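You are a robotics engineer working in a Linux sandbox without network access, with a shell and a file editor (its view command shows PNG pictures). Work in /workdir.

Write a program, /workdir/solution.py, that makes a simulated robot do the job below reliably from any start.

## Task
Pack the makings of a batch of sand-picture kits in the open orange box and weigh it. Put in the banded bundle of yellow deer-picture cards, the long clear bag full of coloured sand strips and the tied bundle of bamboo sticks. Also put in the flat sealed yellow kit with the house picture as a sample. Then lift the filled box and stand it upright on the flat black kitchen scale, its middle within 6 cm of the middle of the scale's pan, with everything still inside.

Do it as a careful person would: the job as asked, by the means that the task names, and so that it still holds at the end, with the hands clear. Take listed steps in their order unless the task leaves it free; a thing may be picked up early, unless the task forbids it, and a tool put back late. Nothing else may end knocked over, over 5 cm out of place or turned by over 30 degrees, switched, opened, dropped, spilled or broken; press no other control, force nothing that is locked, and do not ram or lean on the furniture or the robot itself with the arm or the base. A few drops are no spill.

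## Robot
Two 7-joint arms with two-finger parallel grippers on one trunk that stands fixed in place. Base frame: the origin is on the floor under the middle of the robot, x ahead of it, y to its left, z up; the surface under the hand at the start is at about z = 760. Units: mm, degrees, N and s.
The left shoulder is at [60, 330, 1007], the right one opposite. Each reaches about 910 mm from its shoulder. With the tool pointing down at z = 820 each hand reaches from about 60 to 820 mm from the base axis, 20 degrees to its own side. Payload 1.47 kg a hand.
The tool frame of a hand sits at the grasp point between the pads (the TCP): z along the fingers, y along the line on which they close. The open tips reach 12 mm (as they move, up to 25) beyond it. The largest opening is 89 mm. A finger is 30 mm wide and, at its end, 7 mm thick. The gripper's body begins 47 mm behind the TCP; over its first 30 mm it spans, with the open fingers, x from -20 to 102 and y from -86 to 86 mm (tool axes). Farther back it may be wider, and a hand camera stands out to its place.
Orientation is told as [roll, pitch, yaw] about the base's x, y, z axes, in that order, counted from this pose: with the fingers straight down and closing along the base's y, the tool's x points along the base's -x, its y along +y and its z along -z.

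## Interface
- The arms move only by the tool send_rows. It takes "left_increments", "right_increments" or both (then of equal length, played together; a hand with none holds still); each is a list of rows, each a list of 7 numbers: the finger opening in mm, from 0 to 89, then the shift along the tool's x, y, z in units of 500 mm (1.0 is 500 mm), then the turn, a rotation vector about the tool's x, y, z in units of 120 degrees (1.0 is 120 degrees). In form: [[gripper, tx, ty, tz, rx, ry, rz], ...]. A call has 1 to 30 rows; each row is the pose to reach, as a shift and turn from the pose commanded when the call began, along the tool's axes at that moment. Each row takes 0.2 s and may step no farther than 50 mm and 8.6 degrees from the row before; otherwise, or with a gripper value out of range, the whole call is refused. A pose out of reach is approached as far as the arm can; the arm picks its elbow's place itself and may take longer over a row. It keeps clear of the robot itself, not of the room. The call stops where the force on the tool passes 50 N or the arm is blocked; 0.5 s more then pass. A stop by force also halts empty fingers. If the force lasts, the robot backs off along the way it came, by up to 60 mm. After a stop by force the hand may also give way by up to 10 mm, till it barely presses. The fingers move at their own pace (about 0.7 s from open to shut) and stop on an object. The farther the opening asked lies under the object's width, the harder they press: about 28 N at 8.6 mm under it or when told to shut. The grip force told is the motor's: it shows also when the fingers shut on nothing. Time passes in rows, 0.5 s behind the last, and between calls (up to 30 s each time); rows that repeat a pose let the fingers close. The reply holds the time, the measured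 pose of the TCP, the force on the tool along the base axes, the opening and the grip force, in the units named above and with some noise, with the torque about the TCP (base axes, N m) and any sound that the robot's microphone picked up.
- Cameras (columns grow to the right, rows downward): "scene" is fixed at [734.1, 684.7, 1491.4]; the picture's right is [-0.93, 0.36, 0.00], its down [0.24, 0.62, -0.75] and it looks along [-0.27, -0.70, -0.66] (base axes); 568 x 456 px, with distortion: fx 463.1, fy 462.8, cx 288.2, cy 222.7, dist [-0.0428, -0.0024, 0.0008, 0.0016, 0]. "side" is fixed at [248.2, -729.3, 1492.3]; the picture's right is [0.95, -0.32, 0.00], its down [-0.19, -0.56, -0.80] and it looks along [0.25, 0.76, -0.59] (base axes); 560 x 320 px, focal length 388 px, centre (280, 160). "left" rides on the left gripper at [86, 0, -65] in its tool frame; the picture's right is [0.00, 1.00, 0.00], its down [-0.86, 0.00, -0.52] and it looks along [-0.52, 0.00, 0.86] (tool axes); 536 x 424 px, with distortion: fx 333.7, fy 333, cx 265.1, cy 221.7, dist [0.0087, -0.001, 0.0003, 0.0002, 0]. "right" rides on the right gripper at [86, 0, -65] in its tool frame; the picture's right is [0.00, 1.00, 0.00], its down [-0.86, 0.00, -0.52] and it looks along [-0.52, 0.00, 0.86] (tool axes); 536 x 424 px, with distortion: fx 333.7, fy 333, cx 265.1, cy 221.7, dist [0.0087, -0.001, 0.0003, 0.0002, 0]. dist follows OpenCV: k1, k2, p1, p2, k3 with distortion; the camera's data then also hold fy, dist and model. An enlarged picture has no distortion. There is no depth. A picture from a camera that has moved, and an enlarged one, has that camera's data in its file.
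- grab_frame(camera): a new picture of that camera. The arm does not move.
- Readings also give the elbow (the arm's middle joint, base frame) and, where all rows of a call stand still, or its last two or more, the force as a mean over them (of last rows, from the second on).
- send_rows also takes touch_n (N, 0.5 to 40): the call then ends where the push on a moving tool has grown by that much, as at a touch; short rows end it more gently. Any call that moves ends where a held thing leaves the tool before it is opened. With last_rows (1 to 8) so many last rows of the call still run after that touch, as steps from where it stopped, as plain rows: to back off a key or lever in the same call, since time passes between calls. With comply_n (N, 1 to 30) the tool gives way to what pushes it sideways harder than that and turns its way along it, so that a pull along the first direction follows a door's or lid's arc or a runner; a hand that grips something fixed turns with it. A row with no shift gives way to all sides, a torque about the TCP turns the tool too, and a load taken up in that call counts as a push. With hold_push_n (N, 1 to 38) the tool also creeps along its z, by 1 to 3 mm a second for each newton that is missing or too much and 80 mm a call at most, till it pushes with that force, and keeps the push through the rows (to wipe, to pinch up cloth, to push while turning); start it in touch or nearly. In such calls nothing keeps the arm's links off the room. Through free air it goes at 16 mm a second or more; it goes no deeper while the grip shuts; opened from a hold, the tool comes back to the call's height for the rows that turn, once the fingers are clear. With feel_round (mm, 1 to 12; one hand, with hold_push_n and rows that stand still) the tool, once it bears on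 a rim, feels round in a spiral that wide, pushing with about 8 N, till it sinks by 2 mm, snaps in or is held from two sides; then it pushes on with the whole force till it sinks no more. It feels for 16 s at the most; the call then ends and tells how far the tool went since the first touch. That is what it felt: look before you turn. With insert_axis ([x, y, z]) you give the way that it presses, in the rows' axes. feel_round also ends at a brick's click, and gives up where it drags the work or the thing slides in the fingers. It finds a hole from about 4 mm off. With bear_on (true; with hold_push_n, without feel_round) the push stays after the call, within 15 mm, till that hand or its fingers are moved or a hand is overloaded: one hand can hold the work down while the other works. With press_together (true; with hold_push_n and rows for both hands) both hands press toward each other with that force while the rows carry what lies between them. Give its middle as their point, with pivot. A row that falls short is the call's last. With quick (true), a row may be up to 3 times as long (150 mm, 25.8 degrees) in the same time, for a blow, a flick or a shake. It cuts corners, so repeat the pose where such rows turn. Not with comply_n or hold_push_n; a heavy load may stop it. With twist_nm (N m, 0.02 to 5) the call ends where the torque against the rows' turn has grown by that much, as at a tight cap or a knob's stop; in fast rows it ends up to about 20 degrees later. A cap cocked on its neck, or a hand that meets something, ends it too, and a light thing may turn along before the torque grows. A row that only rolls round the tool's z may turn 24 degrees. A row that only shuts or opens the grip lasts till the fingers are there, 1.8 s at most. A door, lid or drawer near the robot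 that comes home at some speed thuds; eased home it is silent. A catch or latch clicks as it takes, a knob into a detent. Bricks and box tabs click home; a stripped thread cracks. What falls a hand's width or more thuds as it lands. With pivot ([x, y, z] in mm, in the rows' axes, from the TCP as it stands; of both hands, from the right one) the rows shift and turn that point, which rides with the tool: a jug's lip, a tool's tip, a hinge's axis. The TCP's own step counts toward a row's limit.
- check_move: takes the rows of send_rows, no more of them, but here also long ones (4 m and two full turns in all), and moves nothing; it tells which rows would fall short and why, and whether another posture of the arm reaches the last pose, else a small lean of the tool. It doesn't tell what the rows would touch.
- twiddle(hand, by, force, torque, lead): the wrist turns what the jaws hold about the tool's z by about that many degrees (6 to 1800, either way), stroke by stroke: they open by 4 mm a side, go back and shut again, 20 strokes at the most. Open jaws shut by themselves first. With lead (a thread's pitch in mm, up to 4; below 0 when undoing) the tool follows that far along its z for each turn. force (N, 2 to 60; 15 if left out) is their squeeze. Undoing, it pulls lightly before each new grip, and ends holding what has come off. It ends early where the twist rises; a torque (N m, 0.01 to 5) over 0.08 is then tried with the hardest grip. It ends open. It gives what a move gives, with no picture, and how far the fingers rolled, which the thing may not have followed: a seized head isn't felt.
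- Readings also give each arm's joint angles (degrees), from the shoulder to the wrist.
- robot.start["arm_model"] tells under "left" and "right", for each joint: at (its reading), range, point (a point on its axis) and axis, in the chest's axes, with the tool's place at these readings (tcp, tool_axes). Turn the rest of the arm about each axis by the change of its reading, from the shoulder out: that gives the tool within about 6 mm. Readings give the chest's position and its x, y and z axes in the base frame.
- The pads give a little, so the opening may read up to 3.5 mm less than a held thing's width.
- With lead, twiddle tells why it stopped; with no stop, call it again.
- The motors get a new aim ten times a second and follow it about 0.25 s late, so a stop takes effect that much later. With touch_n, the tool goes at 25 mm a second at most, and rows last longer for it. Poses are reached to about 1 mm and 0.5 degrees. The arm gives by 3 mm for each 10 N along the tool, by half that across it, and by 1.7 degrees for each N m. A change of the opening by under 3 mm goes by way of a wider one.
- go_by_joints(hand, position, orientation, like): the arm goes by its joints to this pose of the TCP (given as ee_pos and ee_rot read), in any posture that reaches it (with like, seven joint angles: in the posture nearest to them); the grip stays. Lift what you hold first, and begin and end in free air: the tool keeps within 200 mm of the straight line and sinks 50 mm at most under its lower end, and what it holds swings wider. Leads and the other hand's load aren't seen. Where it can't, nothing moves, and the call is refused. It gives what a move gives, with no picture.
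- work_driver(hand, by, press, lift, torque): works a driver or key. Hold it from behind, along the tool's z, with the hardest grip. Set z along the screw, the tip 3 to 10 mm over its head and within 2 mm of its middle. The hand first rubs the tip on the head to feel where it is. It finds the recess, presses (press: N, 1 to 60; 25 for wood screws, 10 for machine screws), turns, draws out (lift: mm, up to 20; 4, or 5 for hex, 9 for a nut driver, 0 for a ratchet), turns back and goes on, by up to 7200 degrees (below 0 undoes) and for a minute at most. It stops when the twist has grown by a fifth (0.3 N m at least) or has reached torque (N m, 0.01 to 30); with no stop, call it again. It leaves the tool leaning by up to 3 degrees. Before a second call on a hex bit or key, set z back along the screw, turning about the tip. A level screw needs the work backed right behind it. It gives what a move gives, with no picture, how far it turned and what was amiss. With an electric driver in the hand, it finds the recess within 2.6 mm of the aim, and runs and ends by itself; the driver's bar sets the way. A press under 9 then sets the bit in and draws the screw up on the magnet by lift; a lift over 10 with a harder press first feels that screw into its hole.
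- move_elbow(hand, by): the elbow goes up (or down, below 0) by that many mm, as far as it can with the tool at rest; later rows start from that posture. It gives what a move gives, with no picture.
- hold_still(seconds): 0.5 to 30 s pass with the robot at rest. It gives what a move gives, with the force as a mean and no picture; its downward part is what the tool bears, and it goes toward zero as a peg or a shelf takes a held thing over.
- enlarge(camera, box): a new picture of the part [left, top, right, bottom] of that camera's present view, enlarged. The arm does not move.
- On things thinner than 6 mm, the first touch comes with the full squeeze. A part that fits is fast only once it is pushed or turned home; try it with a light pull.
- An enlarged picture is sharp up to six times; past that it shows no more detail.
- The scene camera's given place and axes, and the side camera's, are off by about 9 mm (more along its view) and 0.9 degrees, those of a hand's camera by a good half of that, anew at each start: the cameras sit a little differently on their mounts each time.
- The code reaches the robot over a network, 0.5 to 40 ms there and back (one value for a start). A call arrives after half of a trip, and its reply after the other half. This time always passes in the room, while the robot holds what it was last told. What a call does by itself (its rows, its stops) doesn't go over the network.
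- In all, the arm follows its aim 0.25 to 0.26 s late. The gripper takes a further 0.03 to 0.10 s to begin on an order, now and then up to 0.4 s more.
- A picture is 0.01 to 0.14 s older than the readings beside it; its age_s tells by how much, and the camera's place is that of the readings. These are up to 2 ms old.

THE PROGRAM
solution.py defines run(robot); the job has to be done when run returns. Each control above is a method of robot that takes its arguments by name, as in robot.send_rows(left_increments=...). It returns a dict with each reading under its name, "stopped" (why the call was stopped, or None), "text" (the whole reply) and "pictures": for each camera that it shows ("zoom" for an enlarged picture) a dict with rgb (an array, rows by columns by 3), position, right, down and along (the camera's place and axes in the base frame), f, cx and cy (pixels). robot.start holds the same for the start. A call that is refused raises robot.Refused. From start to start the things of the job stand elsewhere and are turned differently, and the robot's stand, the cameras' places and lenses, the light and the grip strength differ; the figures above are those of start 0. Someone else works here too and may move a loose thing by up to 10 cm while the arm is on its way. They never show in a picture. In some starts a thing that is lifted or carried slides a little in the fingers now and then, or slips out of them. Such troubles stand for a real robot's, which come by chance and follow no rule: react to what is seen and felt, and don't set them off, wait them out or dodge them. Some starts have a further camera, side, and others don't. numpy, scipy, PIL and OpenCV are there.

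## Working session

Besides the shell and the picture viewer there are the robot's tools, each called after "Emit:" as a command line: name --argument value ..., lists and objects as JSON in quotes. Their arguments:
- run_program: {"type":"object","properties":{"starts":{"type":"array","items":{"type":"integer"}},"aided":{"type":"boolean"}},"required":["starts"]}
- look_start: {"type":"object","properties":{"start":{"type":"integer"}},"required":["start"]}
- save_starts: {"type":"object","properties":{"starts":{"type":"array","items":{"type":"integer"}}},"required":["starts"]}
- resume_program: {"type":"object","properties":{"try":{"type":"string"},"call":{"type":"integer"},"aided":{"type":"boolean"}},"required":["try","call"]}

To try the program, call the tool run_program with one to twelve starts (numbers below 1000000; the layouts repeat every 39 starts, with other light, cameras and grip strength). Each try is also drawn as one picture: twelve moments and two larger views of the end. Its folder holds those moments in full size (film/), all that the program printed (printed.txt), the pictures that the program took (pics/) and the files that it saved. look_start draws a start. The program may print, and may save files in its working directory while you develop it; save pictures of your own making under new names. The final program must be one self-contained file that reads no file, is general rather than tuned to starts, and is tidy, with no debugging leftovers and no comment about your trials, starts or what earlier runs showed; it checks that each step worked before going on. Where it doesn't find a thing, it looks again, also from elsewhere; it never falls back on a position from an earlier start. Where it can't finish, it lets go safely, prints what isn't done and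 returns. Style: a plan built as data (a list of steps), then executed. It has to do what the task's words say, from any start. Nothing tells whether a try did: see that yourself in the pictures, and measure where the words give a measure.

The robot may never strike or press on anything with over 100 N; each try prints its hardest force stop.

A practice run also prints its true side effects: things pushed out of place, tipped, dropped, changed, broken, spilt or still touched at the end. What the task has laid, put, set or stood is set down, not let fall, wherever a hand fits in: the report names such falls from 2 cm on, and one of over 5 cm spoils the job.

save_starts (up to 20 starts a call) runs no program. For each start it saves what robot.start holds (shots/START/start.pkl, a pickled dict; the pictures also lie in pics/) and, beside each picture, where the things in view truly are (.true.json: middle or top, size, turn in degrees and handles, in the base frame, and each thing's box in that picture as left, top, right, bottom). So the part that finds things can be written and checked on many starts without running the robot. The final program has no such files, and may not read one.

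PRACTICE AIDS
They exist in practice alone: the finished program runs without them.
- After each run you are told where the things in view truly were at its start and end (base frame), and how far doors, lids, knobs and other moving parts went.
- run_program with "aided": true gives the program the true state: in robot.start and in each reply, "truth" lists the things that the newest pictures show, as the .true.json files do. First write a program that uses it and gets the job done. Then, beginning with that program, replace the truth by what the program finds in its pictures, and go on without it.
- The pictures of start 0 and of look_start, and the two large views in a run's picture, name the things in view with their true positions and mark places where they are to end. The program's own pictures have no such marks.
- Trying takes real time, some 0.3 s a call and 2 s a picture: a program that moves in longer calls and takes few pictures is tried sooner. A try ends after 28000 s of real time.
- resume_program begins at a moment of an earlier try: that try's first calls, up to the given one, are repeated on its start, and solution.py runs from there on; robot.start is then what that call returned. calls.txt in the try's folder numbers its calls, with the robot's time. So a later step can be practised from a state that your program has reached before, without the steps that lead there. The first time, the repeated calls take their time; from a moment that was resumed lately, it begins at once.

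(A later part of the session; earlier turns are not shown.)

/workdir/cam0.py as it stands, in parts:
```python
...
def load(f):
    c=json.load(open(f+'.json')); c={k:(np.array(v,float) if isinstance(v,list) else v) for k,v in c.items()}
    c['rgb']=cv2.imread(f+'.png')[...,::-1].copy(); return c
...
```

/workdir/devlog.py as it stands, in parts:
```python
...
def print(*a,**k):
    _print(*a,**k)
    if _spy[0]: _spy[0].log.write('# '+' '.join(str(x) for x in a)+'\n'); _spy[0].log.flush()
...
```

```bash
cd /workdir && cat src/b_planning.py src/c_motion.py
```

```text
# ---------------------------------------------------------------- planning grasps and places

AMPLE = 10.0                             # a clearance beyond which more is worth little
CARRY = TABLE + SIZE["box"][2] + 25.0    # underside of a thing on its way over the rim


@dataclass
class Thing:
    """A thing as it lies: a level pose at its middle, and its length, width and height that way."""
    name: str
    pose: np.ndarray
    size: np.ndarray

    @property
    def top(self):
        return self.pose[2, 3] + self.size[2] / 2

    @property
    def bottom(self):
        return self.pose[2, 3] - self.size[2] / 2

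    @property
    def round(self):
        return self.size[0] == self.size[1]

    @property
    def outline(self):
        if not self.round:
            return outline(self.size)
        ring = apply(turn("z", np.arange(0, 360, 30)), np.array([[0.5, 0, -0.5], [0.5, 0, 0.5]]) * self.size)
        return ring.reshape(-1, 3)

    def lies_in(self, box):
        return np.all(np.abs((inv(box.pose) @ self.pose)[:2, 3]) < BOX_INSIDE)


@dataclass
class Grasp:
    hand: str
    tool: np.ndarray     # the tool's pose in the thing's frame
    width: float         # what the jaws close on
    margin: float = 0.0  # least clearance in taking the thing up and laying it down
    score: float = 0.0

    @property
    def opening(self):
        return min(WIDEST, self.width + 20)

    @property
    def release(self):
        return min(WIDEST, self.width + 8)


def grasp_family(thing, flip):
    """The ways to hold a thing from above: width, parameter ranges and a map from those to tool poses.

    The parameters are the turn round the thing, the pitch, the shift along it and the grip's depth.
    """
    if thing.name == "kit":
        width = KIT_STRIP_SIZE[1]
        height = KIT_SLAB + tip_reach(width) - thing.size[2] / 2
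        tool = shift(*KIT_STRIP, height) @ turn("z", KIT_STRIP_TURN + flip) @ DOWN
        return width, [(0, 0)] * 4, lambda p: np.tile(tool, (len(p), 1, 1))
    width, deepest = thing.size[1], min(38.0, thing.size[2] - 3.0)

    def tools(p):
        pitch = np.radians(p[:, 1])
        height = thing.size[2] / 2 - p[:, 3] + tip_reach(width - 3) * np.cos(pitch) + 16 * np.abs(np.sin(pitch))
        return turn("z", flip + p[:, 0]) @ shift(p[:, 2] + 10 * np.sin(pitch), 0, height) @ turn("y", p[:, 1]) @ DOWN

    swing, along = (90.0, 0.0) if thing.round else (0.0, thing.size[0] * 0.22)
    return width, [(-swing, swing), (-40, 40), (-along, along), (min(24.0, deepest), deepest)], tools


def raised(tool, underside):
    """Tool poses lifted so far that a thing with its underside at this height clears the rim."""
    return shift(z=CARRY - underside) @ tool


def arm_margin(hand, tool, underside):
    return np.minimum(comfort(hand, tool), comfort(hand, raised(tool, underside)) + 8)


def pick_margin(hand, tool, opening, thing, box, others):
    """Least clearance of the open hand at these tool poses, and of the arm to its limits."""
    points = hand_points(opening)
    margin = wall_gap(tool, points, box.pose) if thing.lies_in(box) else block_gap(tool, points, box.pose, box.size)
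    for other in others:
        if distance(other.pose, thing.pose) < 250:
            margin = np.minimum(margin, block_gap(tool, points, other.pose, other.size) + 4)
    return np.minimum(margin + 2, arm_margin(hand, tool, thing.bottom))


def place_ranges(thing):
    """A place is given by x, y and turn in the box, and by a slight lean for where reach is short."""
    lean = 0.0 if thing.round else 12.0
    return [(-half, half) for half in (*BOX_INSIDE, 180.0, lean, lean)]


def place_poses(p, thing, box, base):
    """Poses in the box with the thing's lowest corner on the base, or on the floor if there is none."""
    lean = turn("x", p[:, 3]) @ turn("y", p[:, 4])
    height = np.abs(lean[:, 2, :3]) @ thing.size / 2
    level = base.top if base else box.bottom + BOX_FLOOR
    return box.pose @ shift(p[:, 0], p[:, 1], level + height - box.pose[2, 3]) @ turn("z", p[:, 2]) @ lean


def place_score(grasp, p, thing, box, contents, base):
    """Least clearance when laying the thing down this way, and a small reward for doing it neatly."""
    poses = place_poses(p, thing, box, base)
    tool, points, body = poses @ grasp.tool, hand_points(grasp.release), thing.outline
    level = base.top if base else box.bottom
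    margin = np.minimum(wall_gap(tool, points, box.pose), wall_gap(poses, body, box.pose))
    room, neat = np.full(len(p), 30.0), -1.0 * np.hypot(p[:, 3], p[:, 4])
    for other in contents:
        if other is base:
            off = np.abs((inv(other.pose) @ poses)[:, :2, 3])
            margin = np.minimum(margin, (other.size[:2] / 2 - off).min(-1) - 10)
            neat = neat + 0.1 * (level - TABLE)
        elif other.top > level - 2:
            room = np.minimum(room, block_gap(poses, body, other.pose, other.size * [1, 1, 30]))
            if not thing.round:
                room = np.minimum(room, block_gap(other.pose, other.outline, poses, thing.size * [1, 1, 30]))
            margin = np.minimum(margin, block_gap(tool, points, other.pose, other.size) + 3)
    margin = np.minimum(np.minimum(margin, room + 2), arm_margin(grasp.hand, tool, level))
    if not thing.round:
        neat = neat - 0.03 * np.hypot(p[:, 0], p[:, 1])
    return margin, neat + 0.05 * room


def worth(margin):
    return np.minimum(margin, AMPLE) + 0.1 * np.clip(margin - AMPLE, 0, 15) + np.minimum(margin - 6, 0)


def bases_for(thing, contents):
    """What a thing may be laid on: the floor, and for a flat thing also the flat things already in."""
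    flat = [c for c in contents if c.size[1] > 60 and c.name != "kit"]
    return [None] + (flat if thing.size[2] < 35 else [])


def plan_grasps(thing, box, contents, others):
    """Grasps, best first, with which the thing can both be taken up and be laid in the box."""
    found = []
    for hand in HANDS:
        for flip in (0.0, 180.0):
            width, ranges, tools = grasp_family(thing, flip)

            def pick(p):
                grasp = Grasp(hand, tools(p), width)
                return pick_margin(hand, thing.pose @ grasp.tool, grasp.opening, thing, box, others)

            def parts(p, base):
                margin, neat = place_score(Grasp(hand, tools(p), width), p[:, 4:], thing, box, contents, base)
                return np.minimum(margin, pick(p)), neat - 0.04 * np.abs(p[:, 1:3]).sum(-1) + 0.15 * p[:, 3]

            if search(pick, ranges, 300, 3)[1] < -5:
                continue
            for base in bases_for(thing, contents):
                p, score, margin = best_of(lambda p: parts(p, base), ranges + place_ranges(thing))
                found.append(Grasp(hand, tools(p[None])[0], width, margin, score))
                found[-1].p = p
    return sorted(found, key=lambda grasp: -grasp.score)


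def best_of(parts, ranges, count=3000):
    """Search for a good clearance together with a reward: the parameters, their score and clearance."""
    def score(p):
        margin, reward = parts(p)
        return worth(margin) + reward

    p, value = search(score, ranges, count)
    return p, value, parts(p[None])[0][0]


def plan_place(thing, grasp, box, contents):
    """Where in the box to lay a held thing: its pose and the least clearance."""
    found = []
    for base in bases_for(thing, contents):
        p, score, margin = best_of(lambda p: place_score(grasp, p, thing, box, contents, base), place_ranges(thing))
        found.append((score, place_poses(p[None], thing, box, base)[0], margin))
    return max(found, key=lambda place: place[0])[1:]
# ---------------------------------------------------------------- moving the arms

SAFE = TABLE + 165.0     # at this height of the TCP an empty hand clears everything on the table


def split(tool):
    """A tool's orientation as a twist about the vertical, then a tilt (rotation vector) from straight down."""
    upright = tool @ DOWN
    x, y, z, w = Rotation.from_matrix(upright[:3, :3]).as_quat()
    twist = np.degrees(2 * np.arctan2(z, w))
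    return twist, Rotation.from_matrix((turn("z", -twist) @ upright)[:3, :3]).as_rotvec(degrees=True)


def bearing(hand, tool):
    x, y, _ = tool[:3, 3] - SHOULDER[hand]
    return np.degrees(np.arctan2(y, x))


def eased(count):
    """Fractions of a way, with a gentle start and end; no step is longer than 1 / count."""
    steps = np.array([0.3, 0.7] + [1.0] * max(count - 2, 0) + [0.7, 0.3])
    return np.cumsum(steps) / steps.sum()


def straight(start, end, step):
    """Poses along the straight way between two poses that differ little in orientation."""
    rotvec = Rotation.from_matrix(end[:3, :3] @ start[:3, :3].T).as_rotvec(degrees=True)
    count = int(np.ceil(max(distance(start, end) / step, np.linalg.norm(rotvec) / 5)))
    poses = []
    for share in eased(count):
        pose = spin(rotvec * share) @ start
        pose[:3, 3] = start[:3, 3] + share * (end[:3, 3] - start[:3, 3])
        poses.append(pose)
    return poses


def sweep(hand, start, end, step=40.0, swing=6.5, roll=None):
    """Poses along a way through free air that turns the wrist the way round that its last joint allows."""
    (twist0, tilt0), (twist1, tilt1) = split(start), split(end)
    middle0 = bearing(hand, start) + (0.0 if roll is None else SIDE[hand] * roll) + 180
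    middle1 = bearing(hand, end) + 180
    twist0, twist1 = middle0 + wrap(twist0 - middle0), middle1 + wrap(twist1 - middle1)
    swung = np.hypot(twist1 - twist0, np.linalg.norm(tilt1 - tilt0))
    poses = []
    for share in eased(int(np.ceil(max(distance(start, end) / step, swung / swing)))):
        pose = turn("z", twist0 + share * (twist1 - twist0)) @ spin(tilt0 + share * (tilt1 - tilt0)) @ DOWN
        pose[:3, 3] = start[:3, 3] + share * (end[:3, 3] - start[:3, 3])
        short = np.clip(15 - arm_margins(hand, pose)[0], 0, 400 * min(share, 1 - share))
        pose[:3, 3] -= short * unit((pose[:3, 3] - SHOULDER[hand]) * [1, 1, 0])
        poses.append(pose)
    return poses


def within_steps(start, poses):
    """The same way, with poses put in wherever a step would be too long for one row."""
    out = []
    for pose in poses:
        if distance(start, pose) > 46 or angle_between(start, pose) > 8:
            out += straight(start, pose, 40)
        else:
            out.append(pose)
        start = pose
    return out


class Arms:
    """Moves in the base frame, on top of the robot's rows."""

    def __init__(self, robot):
        self.robot = robot
        self.readings = dict(robot.start)
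        self.jaws = {hand: WIDEST for hand in HANDS}

    def pose(self, hand):
        roll, pitch, yaw = self.readings[hand + "_ee_rot"]
        return shift(*self.readings[hand + "_ee_pos"]) @ turn("z", yaw) @ turn("y", pitch) @ turn("x", roll) @ DOWN

    def width(self, hand):
        return self.readings[hand + "_grip_width"]

    def squeezes(self, hand):
        return self.readings[hand + "_finger_force"] > 8 and self.width(hand) > 3

    def rows(self, hand, poses):
        steps = inv(self.pose(hand)) @ np.array(poses)
        turns = Rotation.from_matrix(steps[:, :3, :3]).as_rotvec(degrees=True)
        rows = np.column_stack([np.full(len(steps), self.jaws[hand]), steps[:, :3, 3] / 500, turns / 120])
        return {hand + "_increments": rows.tolist()}

    def send(self, **arguments):
        reply = self.robot.send_rows(**arguments)
        self.readings.update(reply)
        return reply["stopped"]

    def follow(self, hand, poses, **options):
        """Run through poses; gives the reason if the robot stopped on the way."""
        while poses:
            here = self.pose(hand)
            poses = within_steps(here, poses)
            count = next((i for i, pose in enumerate(poses) if i == 30 or angle_between(here, pose) > 170), len(poses))
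            stopped = self.send(**self.rows(hand, poses[:count]), **options)
            if stopped:
                return stopped
            poses = poses[count:]
        return None

    def run(self, hand, poses, **options):
        """Run through poses, all the way."""
        stopped = self.follow(hand, poses, **options)
        if stopped:
            raise Trouble(f"the {hand} arm {stopped}")
        if distance(self.pose(hand), poses[-1]) > 8 or angle_between(self.pose(hand), poses[-1]) > 5:
            raise Trouble(f"the {hand} arm fell short")

    def way(self, hand, goal, height=SAFE, **pace):
        """From here to a pose in free air: straight up to the given height if need be, then across."""
        here = self.pose(hand)
        above = shift(z=max(0.0, height - here[2, 3])) @ here
        rise = straight(here, above, 30) if distance(here, above) > 3 else []
        return rise + sweep(hand, above, goal, roll=self.readings[hand + "_joint angles"][6], **pace)

    def can_follow(self, hand, poses):
        picked = np.unique(np.linspace(0, len(poses) - 1, 30).round().astype(int))
        try:
            reply = self.robot.check_move(**self.rows(hand, [poses[i] for i in picked]))
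        except self.robot.Refused:
            return False
        return "would fall short" not in reply["text"]

    def go(self, hand, goal):
        if distance(self.pose(hand), goal) > 3 or angle_between(self.pose(hand), goal) > 2:
            self.run(hand, self.way(hand, goal))

    def feel(self, hand, goal, force, step=5.0):
        """Move straight towards a pose and stop at a touch; tells whether there was one."""
        return self.follow(hand, straight(self.pose(hand), goal, step), touch_n=force)

    def grip(self, hand, opening):
        self.jaws[hand] = float(np.clip(opening, 0, WIDEST))
        return self.send(**{hand + "_increments": [[self.jaws[hand], 0, 0, 0, 0, 0, 0]] * 4})
```

```bash
cd /workdir && cat src/d_vision.py src/e_job.py devlog.py devaid.py dev.py cam0.py
```

```text
# ---------------------------------------------------------------- seeing

CAMERA_AT = np.array([86.0, 0.0, -65.0])
CAMERA_SLANT = 31.2


def view_pose(hand, target, reach, twist=None, slant=0.0, towards=0.0):
    """A tool pose whose camera sees a point from this far, as near as may be to the wished direction.

    The view is slanted from the vertical by slant, towards the compass direction towards.
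    """
    wished = slant * np.array([np.cos(np.radians(towards)), np.sin(np.radians(towards))])
    aim = inv(shift(*CAMERA_AT) @ turn("y", -CAMERA_SLANT + 7) @ shift(z=reach))

    def tools(p):
        lean = turn("y", -p[:, 0]) @ turn("x", p[:, 1])
        return shift(*target) @ lean @ turn("z", p[:, 2]) @ DOWN @ aim

    def score(p):
        tool = tools(p)
        margin = np.minimum(comfort(hand, tool), tool[:, 2, 3] - SAFE + 20)
        tilt = np.degrees(np.arccos(np.clip(-tool[:, 2, 2], -1, 1)))
        value = np.minimum(margin, 20) - 0.2 * np.linalg.norm(p[:, :2] - wished, axis=-1) - 0.3 * np.maximum(tilt - 32, 0)
        return value if twist is None else value - 0.05 * np.abs(wrap(p[:, 2] - twist))

    return tools(search(score, [(-60, 60), (-60, 60), (-180, 180)], 1500, 6)[0][None])[0]
# ---------------------------------------------------------------- the job

ITEMS = ("cards", "bag", "sticks", "kit")


def other_hand(hand):
    return HANDS[1 - HANDS.index(hand)]


def plan_box_grasps(box, goal, contents, others):
    found = []
    for hand in HANDS:
        for wall in (0, 180):
            for flip in (0, 180):
                for way_round in (0, 180):
                    def tools(p):
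                        return (turn("z", wall) @ shift(p[:, 0], SIZE["box"][1] / 2 - BOX_LIP / 2, SIZE["box"][2] / 2 - 12)
                                @ turn("z", flip) @ turn("y", p[:, 1]) @ DOWN)
                    end = goal @ turn("z", way_round)

                    def parts(p):
                        tool = box.pose @ tools(p)
                        margin = np.minimum(comfort(hand, tool), comfort(hand, end @ tools(p)))
                        margin = np.minimum(margin, comfort(hand, shift(z=70) @ tool) + 5)
                        margin = np.minimum(margin, comfort(hand, shift(z=70) @ end @ tools(p)) + 5)
                        for other in others + contents:
                            margin = np.minimum(margin, block_gap(tool, hand_points(34.0), other.pose, other.size) + 4)
                        return margin, -0.1 * np.abs(p).sum(-1) - 0.02 * abs(wrap(heading(end) - heading(box.pose)))
                    p, score, margin = best_of(parts, [(-40, 40), (-30, 30)], 300)
                    found.append((Grasp(hand, tools(p[None])[0], BOX_LIP, margin, score), end))
    return sorted(found, key=lambda g: -g[0].score)


class Job:
    def __init__(self, robot):
        self.robot = robot
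        self.arms = Arms(robot)
        self.things = {}
        self.packed = []

    def look(self, hand, name):
        raise NotImplementedError

    def inspect(self, hand, name, reach, twist=None):
        self.arms.go(hand, view_pose(hand, self.things[name].pose[:3, 3], reach, twist))
        return self.look(hand, name)

    def watch_post(self, hand):
        target = self.things["box"].pose[:3, 3]
        return view_pose(hand, target, 580, None, 48, -SIDE[hand] * 62)

    def contents(self):
        return [self.things[name] for name in self.packed]

    def around(self, thing):
        return [t for t in self.things.values() if t.name not in (thing.name, "box")]

    def survey(self, _):
        for hand in HANDS:
            s = SIDE[hand]
            self.arms.go(other_hand(hand), shift(330, -s * 480, 1080) @ turn("z", -s * 60) @ DOWN)
            for x, y, reach, twist, slant, towards in [(620, 130, 560, 50, 10, 0), (480, 150, 420, 130, 10, 0), (480, 150, 420, 215, 10, 0), (560, 200, 480, 290, 10, 0)]:
                self.arms.go(hand, view_pose(hand, (x, s * y, TABLE), reach, s * twist, slant, towards))
                self.look(hand, None)

    def pack(self, name):
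        arms = self.arms
        thing, box = self.things[name], self.things["box"]
        grasps = plan_grasps(thing, box, self.contents(), self.around(thing))
        if not grasps or grasps[0].margin < 0:
            raise Trouble("no grasp")
        hand = grasps[0].hand
        arms.go(other_hand(hand), self.watch_post(other_hand(hand)))
        thing = self.inspect(hand, name, 310, split(thing.pose @ grasps[0].tool)[0])
        if thing.lies_in(box):
            self.packed.append(name)
            return
        box = self.look(other_hand(hand), "box")
        for grasp in plan_grasps(thing, box, self.contents(), self.around(thing)):
            if grasp.hand != hand or grasp.margin < 0:
                continue
            tool = thing.pose @ grasp.tool
            top = raised(tool, thing.bottom)
            place = plan_place(thing, grasp, box, self.contents())[0] @ grasp.tool
            over = shift(z=top[2, 3] - place[2, 3]) @ place
            whole = arms.way(hand, top) + straight(top, tool, 60) + straight(tool, top, 60) + sweep(hand, top, over) + straight(over, place, 60)
            if arms.can_follow(hand, whole):
                break
            print("  refused by check", grasp.p.round())
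        else:
            raise Trouble("no grasp")
        print("  grasp", hand, grasp.p.round(), round(float(grasp.margin), 1))
        self.take(thing, grasp)
        self.lay_in(thing, grasp)
        self.packed.append(name)
        self.inspect(hand, "box", 420)

    def take(self, thing, grasp):
        arms, hand = self.arms, grasp.hand
        tool = thing.pose @ grasp.tool
        arms.jaws[hand] = grasp.opening
        top, hover = raised(tool, thing.bottom), shift(z=min(thing.size[2], 38) + 20) @ tool
        arms.run(hand, arms.way(hand, top) + straight(top, hover, 25))
        seen = self.look(hand, thing.name)
        if distance(seen.pose, thing.pose) > 4:
            raise Trouble("it moved")
        if thing.name == "kit":
            lift = tip_reach(grasp.width) - tip_reach(grasp.opening)
            arms.feel(hand, shift(z=4) @ tool, 3)
            touched = arms.feel(hand, shift(z=-lift - 5) @ tool, 2.5, 1.0)
            if not touched or abs(arms.pose(hand)[2, 3] + lift - tool[2, 3]) > 2.5:
                raise Trouble("the fingertips did not land on the kit")
            tool = shift(z=arms.pose(hand)[2, 3] + lift - tool[2, 3]) @ tool
            arms.run(hand, [tool] * 2)
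        else:
            arms.feel(hand, tool, 3)
            if arms.pose(hand)[2, 3] > tool[2, 3] + 4:
                raise Trouble("the fingers met something")
        self.look(hand, None)
        arms.grip(hand, grasp.width - 16)
        if not arms.squeezes(hand) or abs(arms.width(hand) - grasp.width + 2) > 5:
            raise Trouble("missed")
        arms.run(hand, straight(arms.pose(hand), raised(tool, thing.bottom), 18))
        self.look(hand, None)

    def lay_in(self, thing, grasp):
        arms, hand = self.arms, grasp.hand
        for _ in range(5):
            box = self.things["box"]
            pose, margin = plan_place(thing, grasp, box, self.contents())
            place = pose @ grasp.tool
            over = shift(z=CARRY + np.abs(pose[2, :3]) @ thing.size / 2 - pose[2, 3]) @ place
            arms.run(hand, arms.way(hand, over, 0, step=28, swing=5.5))
            self.look(hand, None)
            if distance(self.look(other_hand(hand), "box").pose, box.pose) > 3:
                continue
            arms.feel(hand, shift(z=8) @ place, 3)
            if arms.pose(hand)[2, 3] < place[2, 3] + 11:
                arms.feel(hand, shift(z=-6) @ place, 2.5, 2)
            print("  placed at", round(arms.pose(hand)[2, 3] - place[2, 3], 1), "margin", round(float(margin), 1))
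            self.look(other_hand(hand), None)
            if arms.pose(hand)[2, 3] < place[2, 3] + 12:
                break
            arms.run(hand, straight(arms.pose(hand), over, 18))
            self.look(other_hand(hand), "box")
        else:
            raise Trouble("cannot lay it in")
        arms.grip(hand, grasp.release)
        self.things[thing.name] = Thing(thing.name, shift(*pose[:3, 3]) @ turn("z", heading(pose)), thing.size)
        arms.run(hand, straight(arms.pose(hand), over, 14))

    def weigh(self, _):
        arms = self.arms
        arms.go("left", shift(330, 480, 1080) @ turn("z", 60) @ DOWN)
        scale = self.inspect("right", "scale", 400)
        box = self.inspect("right", "box", 420)
        goal = scale.pose @ shift(PAN_OFFSET + 10, 0, (scale.size[2] + box.size[2]) / 2) @ turn("z", 90)
        grasp, end = plan_box_grasps(box, goal, self.contents(), [])[0]
        hand = grasp.hand
        print("  box grasp", hand, grasp.margin, grasp.tool[:3, 3])
        arms.go(other_hand(hand), self.watch_post(other_hand(hand)))
        tool = box.pose @ grasp.tool
        arms.jaws[hand] = 34.0
        arms.run(hand, arms.way(hand, shift(z=70) @ tool))
        self.look(hand, None)
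        if distance(self.look(other_hand(hand), "box").pose, box.pose) > 4:
            raise Trouble("it moved")
        if arms.feel(hand, tool, 3):
            raise Trouble("the fingers met something")
        arms.grip(hand, 0)
        top = shift(z=70) @ tool
        arms.run(hand, straight(arms.pose(hand), top, 8))
        self.look(other_hand(hand), None)
        arms.run(hand, sweep(hand, top, shift(z=52) @ end @ grasp.tool, 20, 4))
        self.look(other_hand(hand), None)
        arms.feel(hand, shift(z=-5) @ end @ grasp.tool, 7, 2.5)
        arms.grip(hand, 34)
        arms.run(hand, straight(arms.pose(hand), shift(z=80) @ arms.pose(hand), 14))
        self.inspect(hand, "scale", 480)

    def recover(self):
        arms = self.arms
        for hand in HANDS:
            if arms.pose(hand)[2, 3] < SAFE:
                if arms.squeezes(hand):
                    print("  still holding!")
                    arms.grip(hand, arms.width(hand) + 10)
                arms.follow(hand, straight(arms.pose(hand), shift(z=SAFE - arms.pose(hand)[2, 3]) @ arms.pose(hand), 20))
        self.look("left", None)


def run(robot):
    job = Job(robot)
    for action, name, words in PLAN:
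        print(words)
        for attempt in range(3):
            try:
                getattr(job, action)(name)
                break
            except Trouble as trouble:
                print("  trouble:", trouble)
                job.recover()

# ================= development harness =================
import pickle as _pk
_NAMES={'card bundle':'cards','bag of sand strips':'bag','stick bundle':'sticks','stiff sealed kit':'kit','orange delivery box':'box','kitchen scale pan':'scale'}
class _Spy:
    def __init__(s,robot):
        s._r=robot; s.start=robot.start; s.Refused=robot.Refused; s.T={}; s.log=open('log.txt','w'); s.n=0; s.last=dict(robot.start); s.shots=[]; s._upd(robot.start)
    def _upd(s,o):
        ch=[]
        seen=set()
        for t in o.get('truth') or []:
            n=_NAMES.get(t['name'])
            if not n or (n=='kit' and t['centre'][0]>870 and t['centre'][1]<-80 and t['yaw']==0 and t['centre'][2]==768): continue
            v=(t.get('centre') or t.get('top'),t['yaw'],t.get('tilt',0),t.get('foot_top_z'))
            old=s.T.get(n)
            if old is None or np.abs(np.array(old[0])-v[0]).max()>1.5 or abs(wrap(old[1]-v[1]))>1.5 or abs(old[2]-v[2])>1.5:
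                ch.append(f"{n}{[int(x) for x in v[0]]}y{v[1]:.0f}t{v[2]}".replace(' ',''))
            s.T[n]=v
        return ch
    def __getattr__(s,name):
        def f(**kw):
            o=getattr(s._r,name)(**kw); s.n+=1
            ch=s._upd(o)
            if 'left_ee_pos' in o: s.last.update(o)
            hs=[h for h in HANDS if h+'_increments' in kw or kw.get('hand')==h]
            line=f"{s.n} {name[:5]} "
            if name in('send_rows','go_by_joints'):
                for h in hs:
                    line+=f"t{o['t']} {h[0]} n{len(kw.get(h+'_increments',[]))} {'touch ' if 'touch_n' in kw else ''}{o[h+'_ee_pos']} {o[h+'_ee_rot']} F{o[h+'_wrist_force']} w{o[h+'_grip_width']} f{o[h+'_finger_force']} q{[int(q) for q in o[h+'_joint angles']]}".replace(', ',',')
                if o['stopped']: line+=' STOP '+o['stopped'][:75]
                extra=[l for l in o['text'].split('\n') if not l.startswith(('t:','left_','right_','chest','stopped','left joints','right joints'))]
                if extra: line+=' | '+' | '.join(extra)[:200]
            elif name=='check_move': line+=o['text'][:200]
            elif name in('grab_frame','enlarge'):
                line+=kw['camera']
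                s.shots.append(dict(n=s.n,cam=kw['camera'],truth=dict(s.T),read={k:v for k,v in s.last.items() if k.startswith(('left_','right_'))}))
                _pk.dump(s.shots,open('shots.pkl','wb'))
            s.log.write(line+(' >> '+' '.join(ch) if ch else '')+'\n'); s.log.flush()
            return o
        return f
    def thing(s,n):
        c,yaw,tilt,_=s.T[n]
        if n=='scale': return Thing(n,shift(c[0],c[1],769)@turn('z',yaw+90)@shift(-18),SIZE[n])
        return Thing(n,shift(*c)@turn('z',yaw+(90 if n=='bag' else 0)),SIZE[n])
_print=print
_spy=[None]
def print(*a,**k):
    _print(*a,**k)
    if _spy[0]: _spy[0].log.write('# '+' '.join(str(x) for x in a)+'\n'); _spy[0].log.flush()
_run=run
def run(robot):
    _spy[0]=_Spy(robot); _run(_spy[0])
def _look(self,hand,name):
    self.robot.grab_frame(camera=hand)
    for n in self.robot.T:
        if n not in self.packed: self.things[n]=self.robot.thing(n)
    return self.things.get(name)
Job.look=_look
"""helpers for offline work"""
import json,glob,pickle,sys,types,numpy as np
NAMES={'card bundle':'cards','bag of sand strips':'bag','stick bundle':'sticks','stiff sealed kit':'kit','orange delivery box':'box','kitchen scale pan':'pan'}
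def source(parts=None):
    return '\n\n'.join(open(f).read() for f in sorted(glob.glob('/workdir/src/*.py')))
def module():
    m=types.ModuleType('sol'); sys.modules['sol']=m; exec(compile(source(),'sol','exec'),m.__dict__); return m
def truth_poses(S,things):
    out={}
    for t in things:
        n=NAMES.get(t['name'])
        if n is None or (n=='kit' and t['centre'][0]>880 and t['centre'][1]<-100 and t['centre'][2]>766): continue
        if n=='pan':
            out['scale']=S.shift(t['top'][0],t['top'][1],769)@S.turn('z',t['yaw']+90)@S.shift(-18)
        else:
            out[n]=S.shift(*t['centre'])@S.turn('z',t['yaw']+(90 if n=='bag' else 0))
    return out
def layout(S,s):
    th=[]
    for f in glob.glob(f'/workdir/shots/{s}/pics/*.true.json'): th+=json.load(open(f))['things']
    return truth_poses(S,th)
import json,numpy as np,cv2
def load(f):
    c=json.load(open(f+'.json')); c={k:(np.array(v,float) if isinstance(v,list) else v) for k,v in c.items()}
    c['rgb']=cv2.imread(f+'.png')[...,::-1].copy(); return c
def project(c,P):
    d=np.asarray(P,float)-c['position']; z=d@c['along']; x=d@c['right']/z; y=d@c['down']/z
    if 'dist' in c:
        k1,k2,p1,p2,k3=c['dist']; r=x*x+y*y; g=1+k1*r+k2*r*r+k3*r**3
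        x,y=x*g+2*p1*x*y+p2*(r+2*x*x), y*g+p1*(r+2*y*y)+2*p2*x*y
    return np.stack([c['f']*x+c['cx'],c.get('fy',c['f'])*y+c['cy']],-1)
def ortho(c,ctr,yaw,z,size,res):
    u=(np.arange(int(size[0]/res))+.5)*res-size[0]/2; v=(np.arange(int(size[1]/res))+.5)*res-size[1]/2
    U,V=np.meshgrid(u,-v); a=np.radians(yaw)
    P=np.stack([ctr[0]+U*np.cos(a)-V*np.sin(a),ctr[1]+U*np.sin(a)+V*np.cos(a),np.full_like(U,z)],-1)
    p=project(c,P).astype(np.float32)
    return cv2.remap(c['rgb'],p[...,0],p[...,1],cv2.INTER_CUBIC)
def grid(im,res,step=10):
    im=im.copy(); h,w=im.shape[:2]
    for k in range(-40,41):
        x=int(w/2+k*step/res); y=int(h/2-k*step/res); L=14 if k%5==0 else 6
        cv2.line(im,(x,h//2-L),(x,h//2+L),(255,0,0),1); cv2.line(im,(w//2-L,y),(w//2+L,y),(255,0,0),1)
    return im
```

```bash
cd /workdir && cat sh.py mont.py && ls runs runs/009_start9/pics | head -120 && cut -c1-200 runs/009_start9/log.txt | grep -n "kit\|trouble\|left the tool" | head -50
```

```text
import sys,cv2,numpy as np,os
from mont import sheet
out=sys.argv[1]; cols=int(sys.argv[2]); fs=sys.argv[3:]
sc=float(os.environ.get('SC',1))
ims=[cv2.imread(f) for f in fs]
if sc!=1: ims=[cv2.resize(i,None,fx=sc,fy=sc,interpolation=cv2.INTER_AREA) for i in ims]
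cv2.imwrite(out,sheet(ims,cols,[os.path.basename(f)[:-4] for f in fs]))
import sys,pickle,numpy as np,cv2
def sheet(ims,cols,labels=None):
    h=max(i.shape[0] for i in ims); w=max(i.shape[1] for i in ims)
    rows=(len(ims)+cols-1)//cols
    S=np.zeros((rows*h,cols*w,3),np.uint8)
    for k,i in enumerate(ims):
        r,c=divmod(k,cols); S[r*h:r*h+i.shape[0],c*w:c*w+i.shape[1]]=i
        if labels: cv2.putText(S,str(labels[k]),(c*w+5,r*h+20),0,0.7,(255,0,0),2)
    return S
def save(p,rgb): cv2.imwrite(p,rgb[...,::-1])
if __name__=='__main__':
    cam=sys.argv[1]; ss=[int(a) for a in sys.argv[3:]]
    ims=[pickle.load(open(f'shots/{s}/start.pkl','rb'))['pictures'][cam]['rgb'] for s in ss]
    save(sys.argv[2],sheet(ims,3,ss))
runs:
003_start0
004_start3
005_start3
006_start3
007_start9
008_start9
009_start9

runs/009_start9/pics:
000_left.json
000_left.png
000_right.json
000_right.png
000_scene.json
000_scene.png
000_side.json
000_side.png
004_left.json
004_left.png
006_left.json
006_left.png
009_left.json
009_left.png
011_left.json
011_left.png
016_right.json
016_right.png
019_right.json
019_right.png
022_right.json
022_right.png
024_right.json
024_right.png
030_right.json
030_right.png
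031_left.json
031_left.png
034_right.json
034_right.png
037_right.json
037_right.png
040_right.json
040_right.png
043_right.json
043_right.png
044_left.json
044_left.png
048_left.json
048_left.png
053_right.json
053_right.png
059_left.json
059_left.png
060_right.json
060_right.png
063_left.json
063_left.png
066_left.json
066_left.png
071_left.json
071_left.png
076_right.json
076_right.png
077_left.json
077_left.png
081_right.json
081_right.png
083_right.json
083_right.png
087_right.json
087_right.png
091_right.json
091_right.png
092_left.json
092_left.png
096_left.json
096_left.png
101_right.json
101_right.png
105_left.json
105_left.png
106_right.json
106_right.png
109_left.json
109_left.png
111_left.json
111_left.png
115_left.json
115_left.png
117_left.json
117_left.png
118_right.json
118_right.png
122_right.json
122_right.png
126_left.json
126_left.png
131_right.json
131_right.png
132_left.json
132_left.png
136_right.json
136_right.png
140_right.json
140_right.png
145_left.json
145_left.png
147_right.json
147_right.png
148_left.json
148_left.png
151_right.json
151_right.png
156_right.json
156_right.png
160_left.json
160_left.png
162_right.json
162_right.png
60:54 send_ t99.4 l n10 [528.6,115.2,882.1] [-0.6,19.1,87.0] F[-0.2,-0.5,2.5] w60.8 f0.2 q[11,11,7,120,24,45,-90] STOP stopped in row 8 (left hand): the held thing left the tool; the commanded p >> bag[5
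61:#   trouble: the left arm stopped in row 8 (left hand): the held thing left the tool; the commanded pose is now the measured one
115:# put the sealed house kit in the box
130:116 send_ t210.5 r n10 [364.5,105.3,868.4] [0.6,0.3,-70.3] F[0.1,0.4,3.3] w41.5 f0.0 q[39,18,16,111,-6,50,-49] STOP stopped in row 8 (right hand): the held thing left the tool; the commanded  >> kit[3
131:#   trouble: the right arm stopped in row 8 (right hand): the held thing left the tool; the commanded pose is now the measured one
146:130 send_ t230.2 r n10 [362.8,102.4,914.8] [0.0,-0.1,-68.0] F[0.7,-0.2,0.5] w41.6 f0.2 q[36,14,20,108,-5,58,-52] STOP stopped in row 10 (right hand): the held thing left the tool; the commanded >> kit
147:#   trouble: the right arm stopped in row 10 (right hand): the held thing left the tool; the commanded pose is now the measured one
162:144 send_ t247.8 r n10 [366.5,102.9,877.4] [0.2,0.3,-67.4] F[0.9,0.5,2.0] w41.8 f0.1 q[34,18,21,110,-7,52,-52] STOP stopped in row 8 (right hand): the held thing left the tool; the commanded 
163:#   trouble: the right arm stopped in row 8 (right hand): the held thing left the tool; the commanded pose is now the measured one
```

View /workdir/start0/pics/000_scene.png

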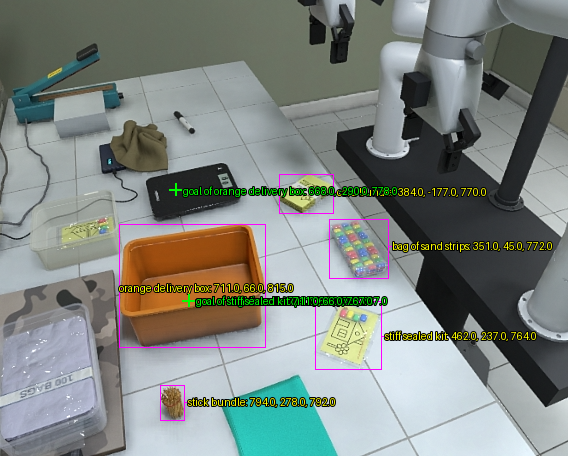

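```bash
cd /workdir && sed -n 115,165p runs/009_start9/log.txt | cut -c1-330 | grep -v "grab_ [a-z]*$"; cat runs/009_start9/printed.txt | tail -30
```

```text
# put the sealed house kit in the box
103 send_ t188.2 l n18 [541.0,279.4,1177.6] [21.8,-18.1,-94.6] F[-0.8,-0.8,1.0] w39.1 f0.2 q[18,-14,-17,106,15,67,86]
104 send_ t194.4 r n28 [402.5,10.6,1021.4] [-2.4,14.8,-113.4] F[0.6,-0.6,1.3] w84.5 f0.1 q[26,-8,14,120,12,55,-32]
105 send_ t196.5 r n8 [363.5,93.3,978.9] [-0.3,24.2,-70.0] F[0.7,-0.5,-1.0] w84.5 f0.0 q[31,2,15,117,26,52,-78]
108 check every row is in reach
#   grasp right [  0.   0.   0.   0.  11.  12. 170.   0.  -0.] 13.6
109 send_ t200.7 r n13 [362.1,105.6,812.0] [0.1,0.2,-70.0] F[0.1,0.7,0.3] w76.5 f0.0 q[41,23,15,113,-8,43,-48]
111 send_ t202.6 r n7 touch [362.6,104.3,789.7] [0.1,0.2,-70.0] F[-0.1,1.1,0.0] w76.5 f0.0 q[41,26,14,114,-9,40,-48]
112 send_ t205.9 r n17 touch [363.1,105.4,779.6] [-0.2,0.0,-70.0] F[-0.8,-0.4,0.3] w76.5 f0.2 q[41,27,14,113,-10,39,-47] STOP stopped in row 14 (right hand): the force on the tool changed by as much as
113 send_ t206.8 r n2 [361.7,104.7,784.2] [-0.2,0.0,-70.0] F[0.0,0.1,-0.4] w76.5 f0.1 q[41,27,14,114,-10,40,-47]
115 send_ t208.6 r n4 [362.1,104.9,784.9] [0.0,-0.4,-70.0] F[0.9,0.9,3.2] w56.9 f27.8 q[41,27,14,114,-10,40,-47]
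116 send_ t210.5 r n10 [364.5,105.3,868.4] [0.6,0.3,-70.3] F[0.1,0.4,3.3] w41.5 f0.0 q[39,18,16,111,-6,50,-49] STOP stopped in row 8 (right hand): the held thing left the tool; the commanded  >> kit[343,139,764]y110t0
#   trouble: the right arm stopped in row 8 (right hand): the held thing left the tool; the commanded pose is now the measured one
117 send_ t212.0 r n5 [363.3,104.2,921.9] [0.2,0.2,-70.2] F[0.7,-0.4,-0.4] w41.5 f0.0 q[38,14,17,107,-5,58,-51]
119 send_ t215.5 r n10 [362.2,90.8,979.2] [-0.2,24.4,-68.5] F[-0.4,0.3,-1.0] w41.5 f0.0 q[28,1,17,117,27,53,-80]
122 check every row is in reach
#   grasp right [  0.   0.   0.   0.  11.  12. 170.   0.  -0.] 13.6
123 send_ t219.8 r n13 [363.1,103.2,811.8] [0.0,-0.1,-68.0] F[0.3,0.1,0.6] w76.4 f0.1 q[38,24,17,113,-10,43,-49]
125 send_ t221.8 r n7 touch [363.6,103.8,789.3] [0.0,-0.1,-68.0] F[-0.3,-0.2,0.3] w76.4 f0.1 q[39,26,16,114,-11,40,-49]
126 send_ t225.1 r n17 touch [362.6,103.8,779.7] [0.0,0.0,-68.0] F[-0.2,-0.3,1.4] w76.4 f0.1 q[39,27,16,114,-12,39,-48] STOP stopped in row 14 (right hand): the force on the tool changed by as much as
127 send_ t226.0 r n2 [362.3,103.4,785.0] [0.0,-0.1,-68.0] F[1.2,-0.2,-0.2] w76.4 f0.1 q[39,27,16,114,-11,40,-48]
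129 send_ t227.6 r n4 [362.3,103.4,785.0] [0.0,-0.1,-68.0] F[-0.1,0.2,0.3] w56.6 f27.9 q[39,27,16,114,-11,40,-48]
130 send_ t230.2 r n10 [362.8,102.4,914.8] [0.0,-0.1,-68.0] F[0.7,-0.2,0.5] w41.6 f0.2 q[36,14,20,108,-5,58,-52] STOP stopped in row 10 (right hand): the held thing left the tool; the commanded >> kit[345,137,764]y111t0
#   trouble: the right arm stopped in row 10 (right hand): the held thing left the tool; the commanded pose is now the measured one
131 send_ t231.5 r n4 [362.0,103.1,925.2] [0.0,-0.1,-68.0] F[-0.8,-0.4,-0.4] w41.6 f0.1 q[36,14,20,107,-5,59,-52]
133 send_ t234.2 r n6 [364.7,87.7,979.4] [0.4,24.1,-68.4] F[0.0,0.6,-0.5] w41.6 f0.1 q[26,1,20,117,26,53,-80]
136 check every row is in reach
#   grasp right [  0.   0.   0.   0.  11.  12. 170.   0.  -0.] 13.6
137 send_ t238.3 r n13 [364.0,103.2,811.5] [-0.1,0.3,-66.8] F[0.4,0.1,0.3] w76.4 f0.0 q[36,24,19,113,-10,43,-50]
139 send_ t240.2 r n7 touch [365.7,101.8,789.6] [0.2,-0.1,-66.9] F[-0.6,0.3,-0.6] w76.4 f0.1 q[37,26,18,114,-12,40,-49]
140 send_ t243.3 r n17 touch [365.5,102.2,779.7] [0.1,-0.1,-66.9] F[0.2,0.2,0.5] w76.4 f0.9 q[37,28,17,114,-13,39,-49] STOP stopped in row 13 (right hand): the force on the tool changed by as much as
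141 send_ t244.2 r n2 [365.2,101.1,784.7] [-0.2,0.3,-66.9] F[0.6,-0.5,0.3] w76.4 f0.0 q[37,27,18,114,-12,40,-50]
143 send_ t245.8 r n4 [365.6,101.5,785.2] [-0.3,0.2,-66.9] F[0.1,0.7,2.0] w56.8 f27.6 q[37,27,18,114,-12,40,-50]
144 send_ t247.8 r n10 [366.5,102.9,877.4] [0.2,0.3,-67.4] F[0.9,0.5,2.0] w41.8 f0.1 q[34,18,21,110,-7,52,-52] STOP stopped in row 8 (right hand): the held thing left the tool; the commanded 
#   trouble: the right arm stopped in row 8 (right hand): the held thing left the tool; the commanded pose is now the measured one
145 send_ t249.4 r n5 [365.5,100.9,921.0] [-0.2,0.2,-67.4] F[0.4,0.3,-0.2] w41.8 f0.1 q[34,14,22,107,-6,59,-53]
find the things
put the bundle of deer cards in the box
  grasp right [  0.   6.  -4.  17.   7.  -1. -41.   0.   0.] 11.0
  placed at 1.5 margin 10.0
put the bag of sand strips in the box
  grasp left [   0.   19.   35.   21.    8.   -0. -180.    0.   -3.] 5.3
  trouble: the left arm stopped in row 8 (left hand): the held thing left the tool; the commanded pose is now the measured one
  grasp right [  0.  17.  35.  21.  19. -15.  18.   1.  -2.] 5.2
  placed at 4.6 margin 9.9
put the bundle of bamboo sticks in the box
  grasp left [-89.  -6.   0.  35. -35. -55. 176.   0.   0.] 10.0
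  placed at 1.3 margin 10.1
put the sealed house kit in the box
  grasp right [  0.   0.   0.   0.  11.  12. 170.   0.  -0.] 13.6
  trouble: the right arm stopped in row 8 (right hand): the held thing left the tool; the commanded pose is now the measured one
  grasp right [  0.   0.   0.   0.  11.  12. 170.   0.  -0.] 13.6
  trouble: the right arm stopped in row 10 (right hand): the held thing left the tool; the commanded pose is now the measured one
  grasp right [  0.   0.   0.   0.  11.  12. 170.   0.  -0.] 13.6
  trouble: the right arm stopped in row 8 (right hand): the held thing left the tool; the commanded pose is now the measured one
stand the filled box on the scale
  box grasp right 11.603658676147461 [ 2.92288463e-02 -9.00000000e+01  4.30000000e+01]
```

```bash
cd /workdir && R=runs/009_start9/pics; SC=0.8 python3 sh.py v/a.png 4 $R/101_right.png $R/106_right.png $R/109_left.png $R/111_left.png $R/115_left.png $R/117_left.png $R/118_right.png $R/122_right.png  $R/131_right.png $R/136_right.png $R/140_right.png $R/147_right.png; python3 -c "
import pickle
for s in pickle.load(open('runs/009_start9/shots.pkl','rb')): print(s['n'],s['cam'],end='; ')
"
```

```text
3 left; 5 left; 7 left; 9 left; 13 right; 15 right; 17 right; 19 right; 23 right; 24 left; 27 right; 29 right; 32 right; 34 right; 35 left; 38 left; 42 right; 46 left; 47 right; 50 left; 52 left; 56 left; 60 right; 61 left; 64 right; 66 right; 69 right; 72 right; 73 left; 76 left; 80 right; 83 left; 84 right; 87 left; 89 left; 92 left; 94 left; 95 right; 98 right; 102 left; 106 right; 107 left; 110 right; 114 right; 118 left; 120 right; 121 left; 124 right; 128 right; 132 left; 134 right; 135 left; 138 right; 142 right; 146 left; 150 right; 152 right; 156 right; 157 left; 161 left; 163 left; 168 right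; 
```

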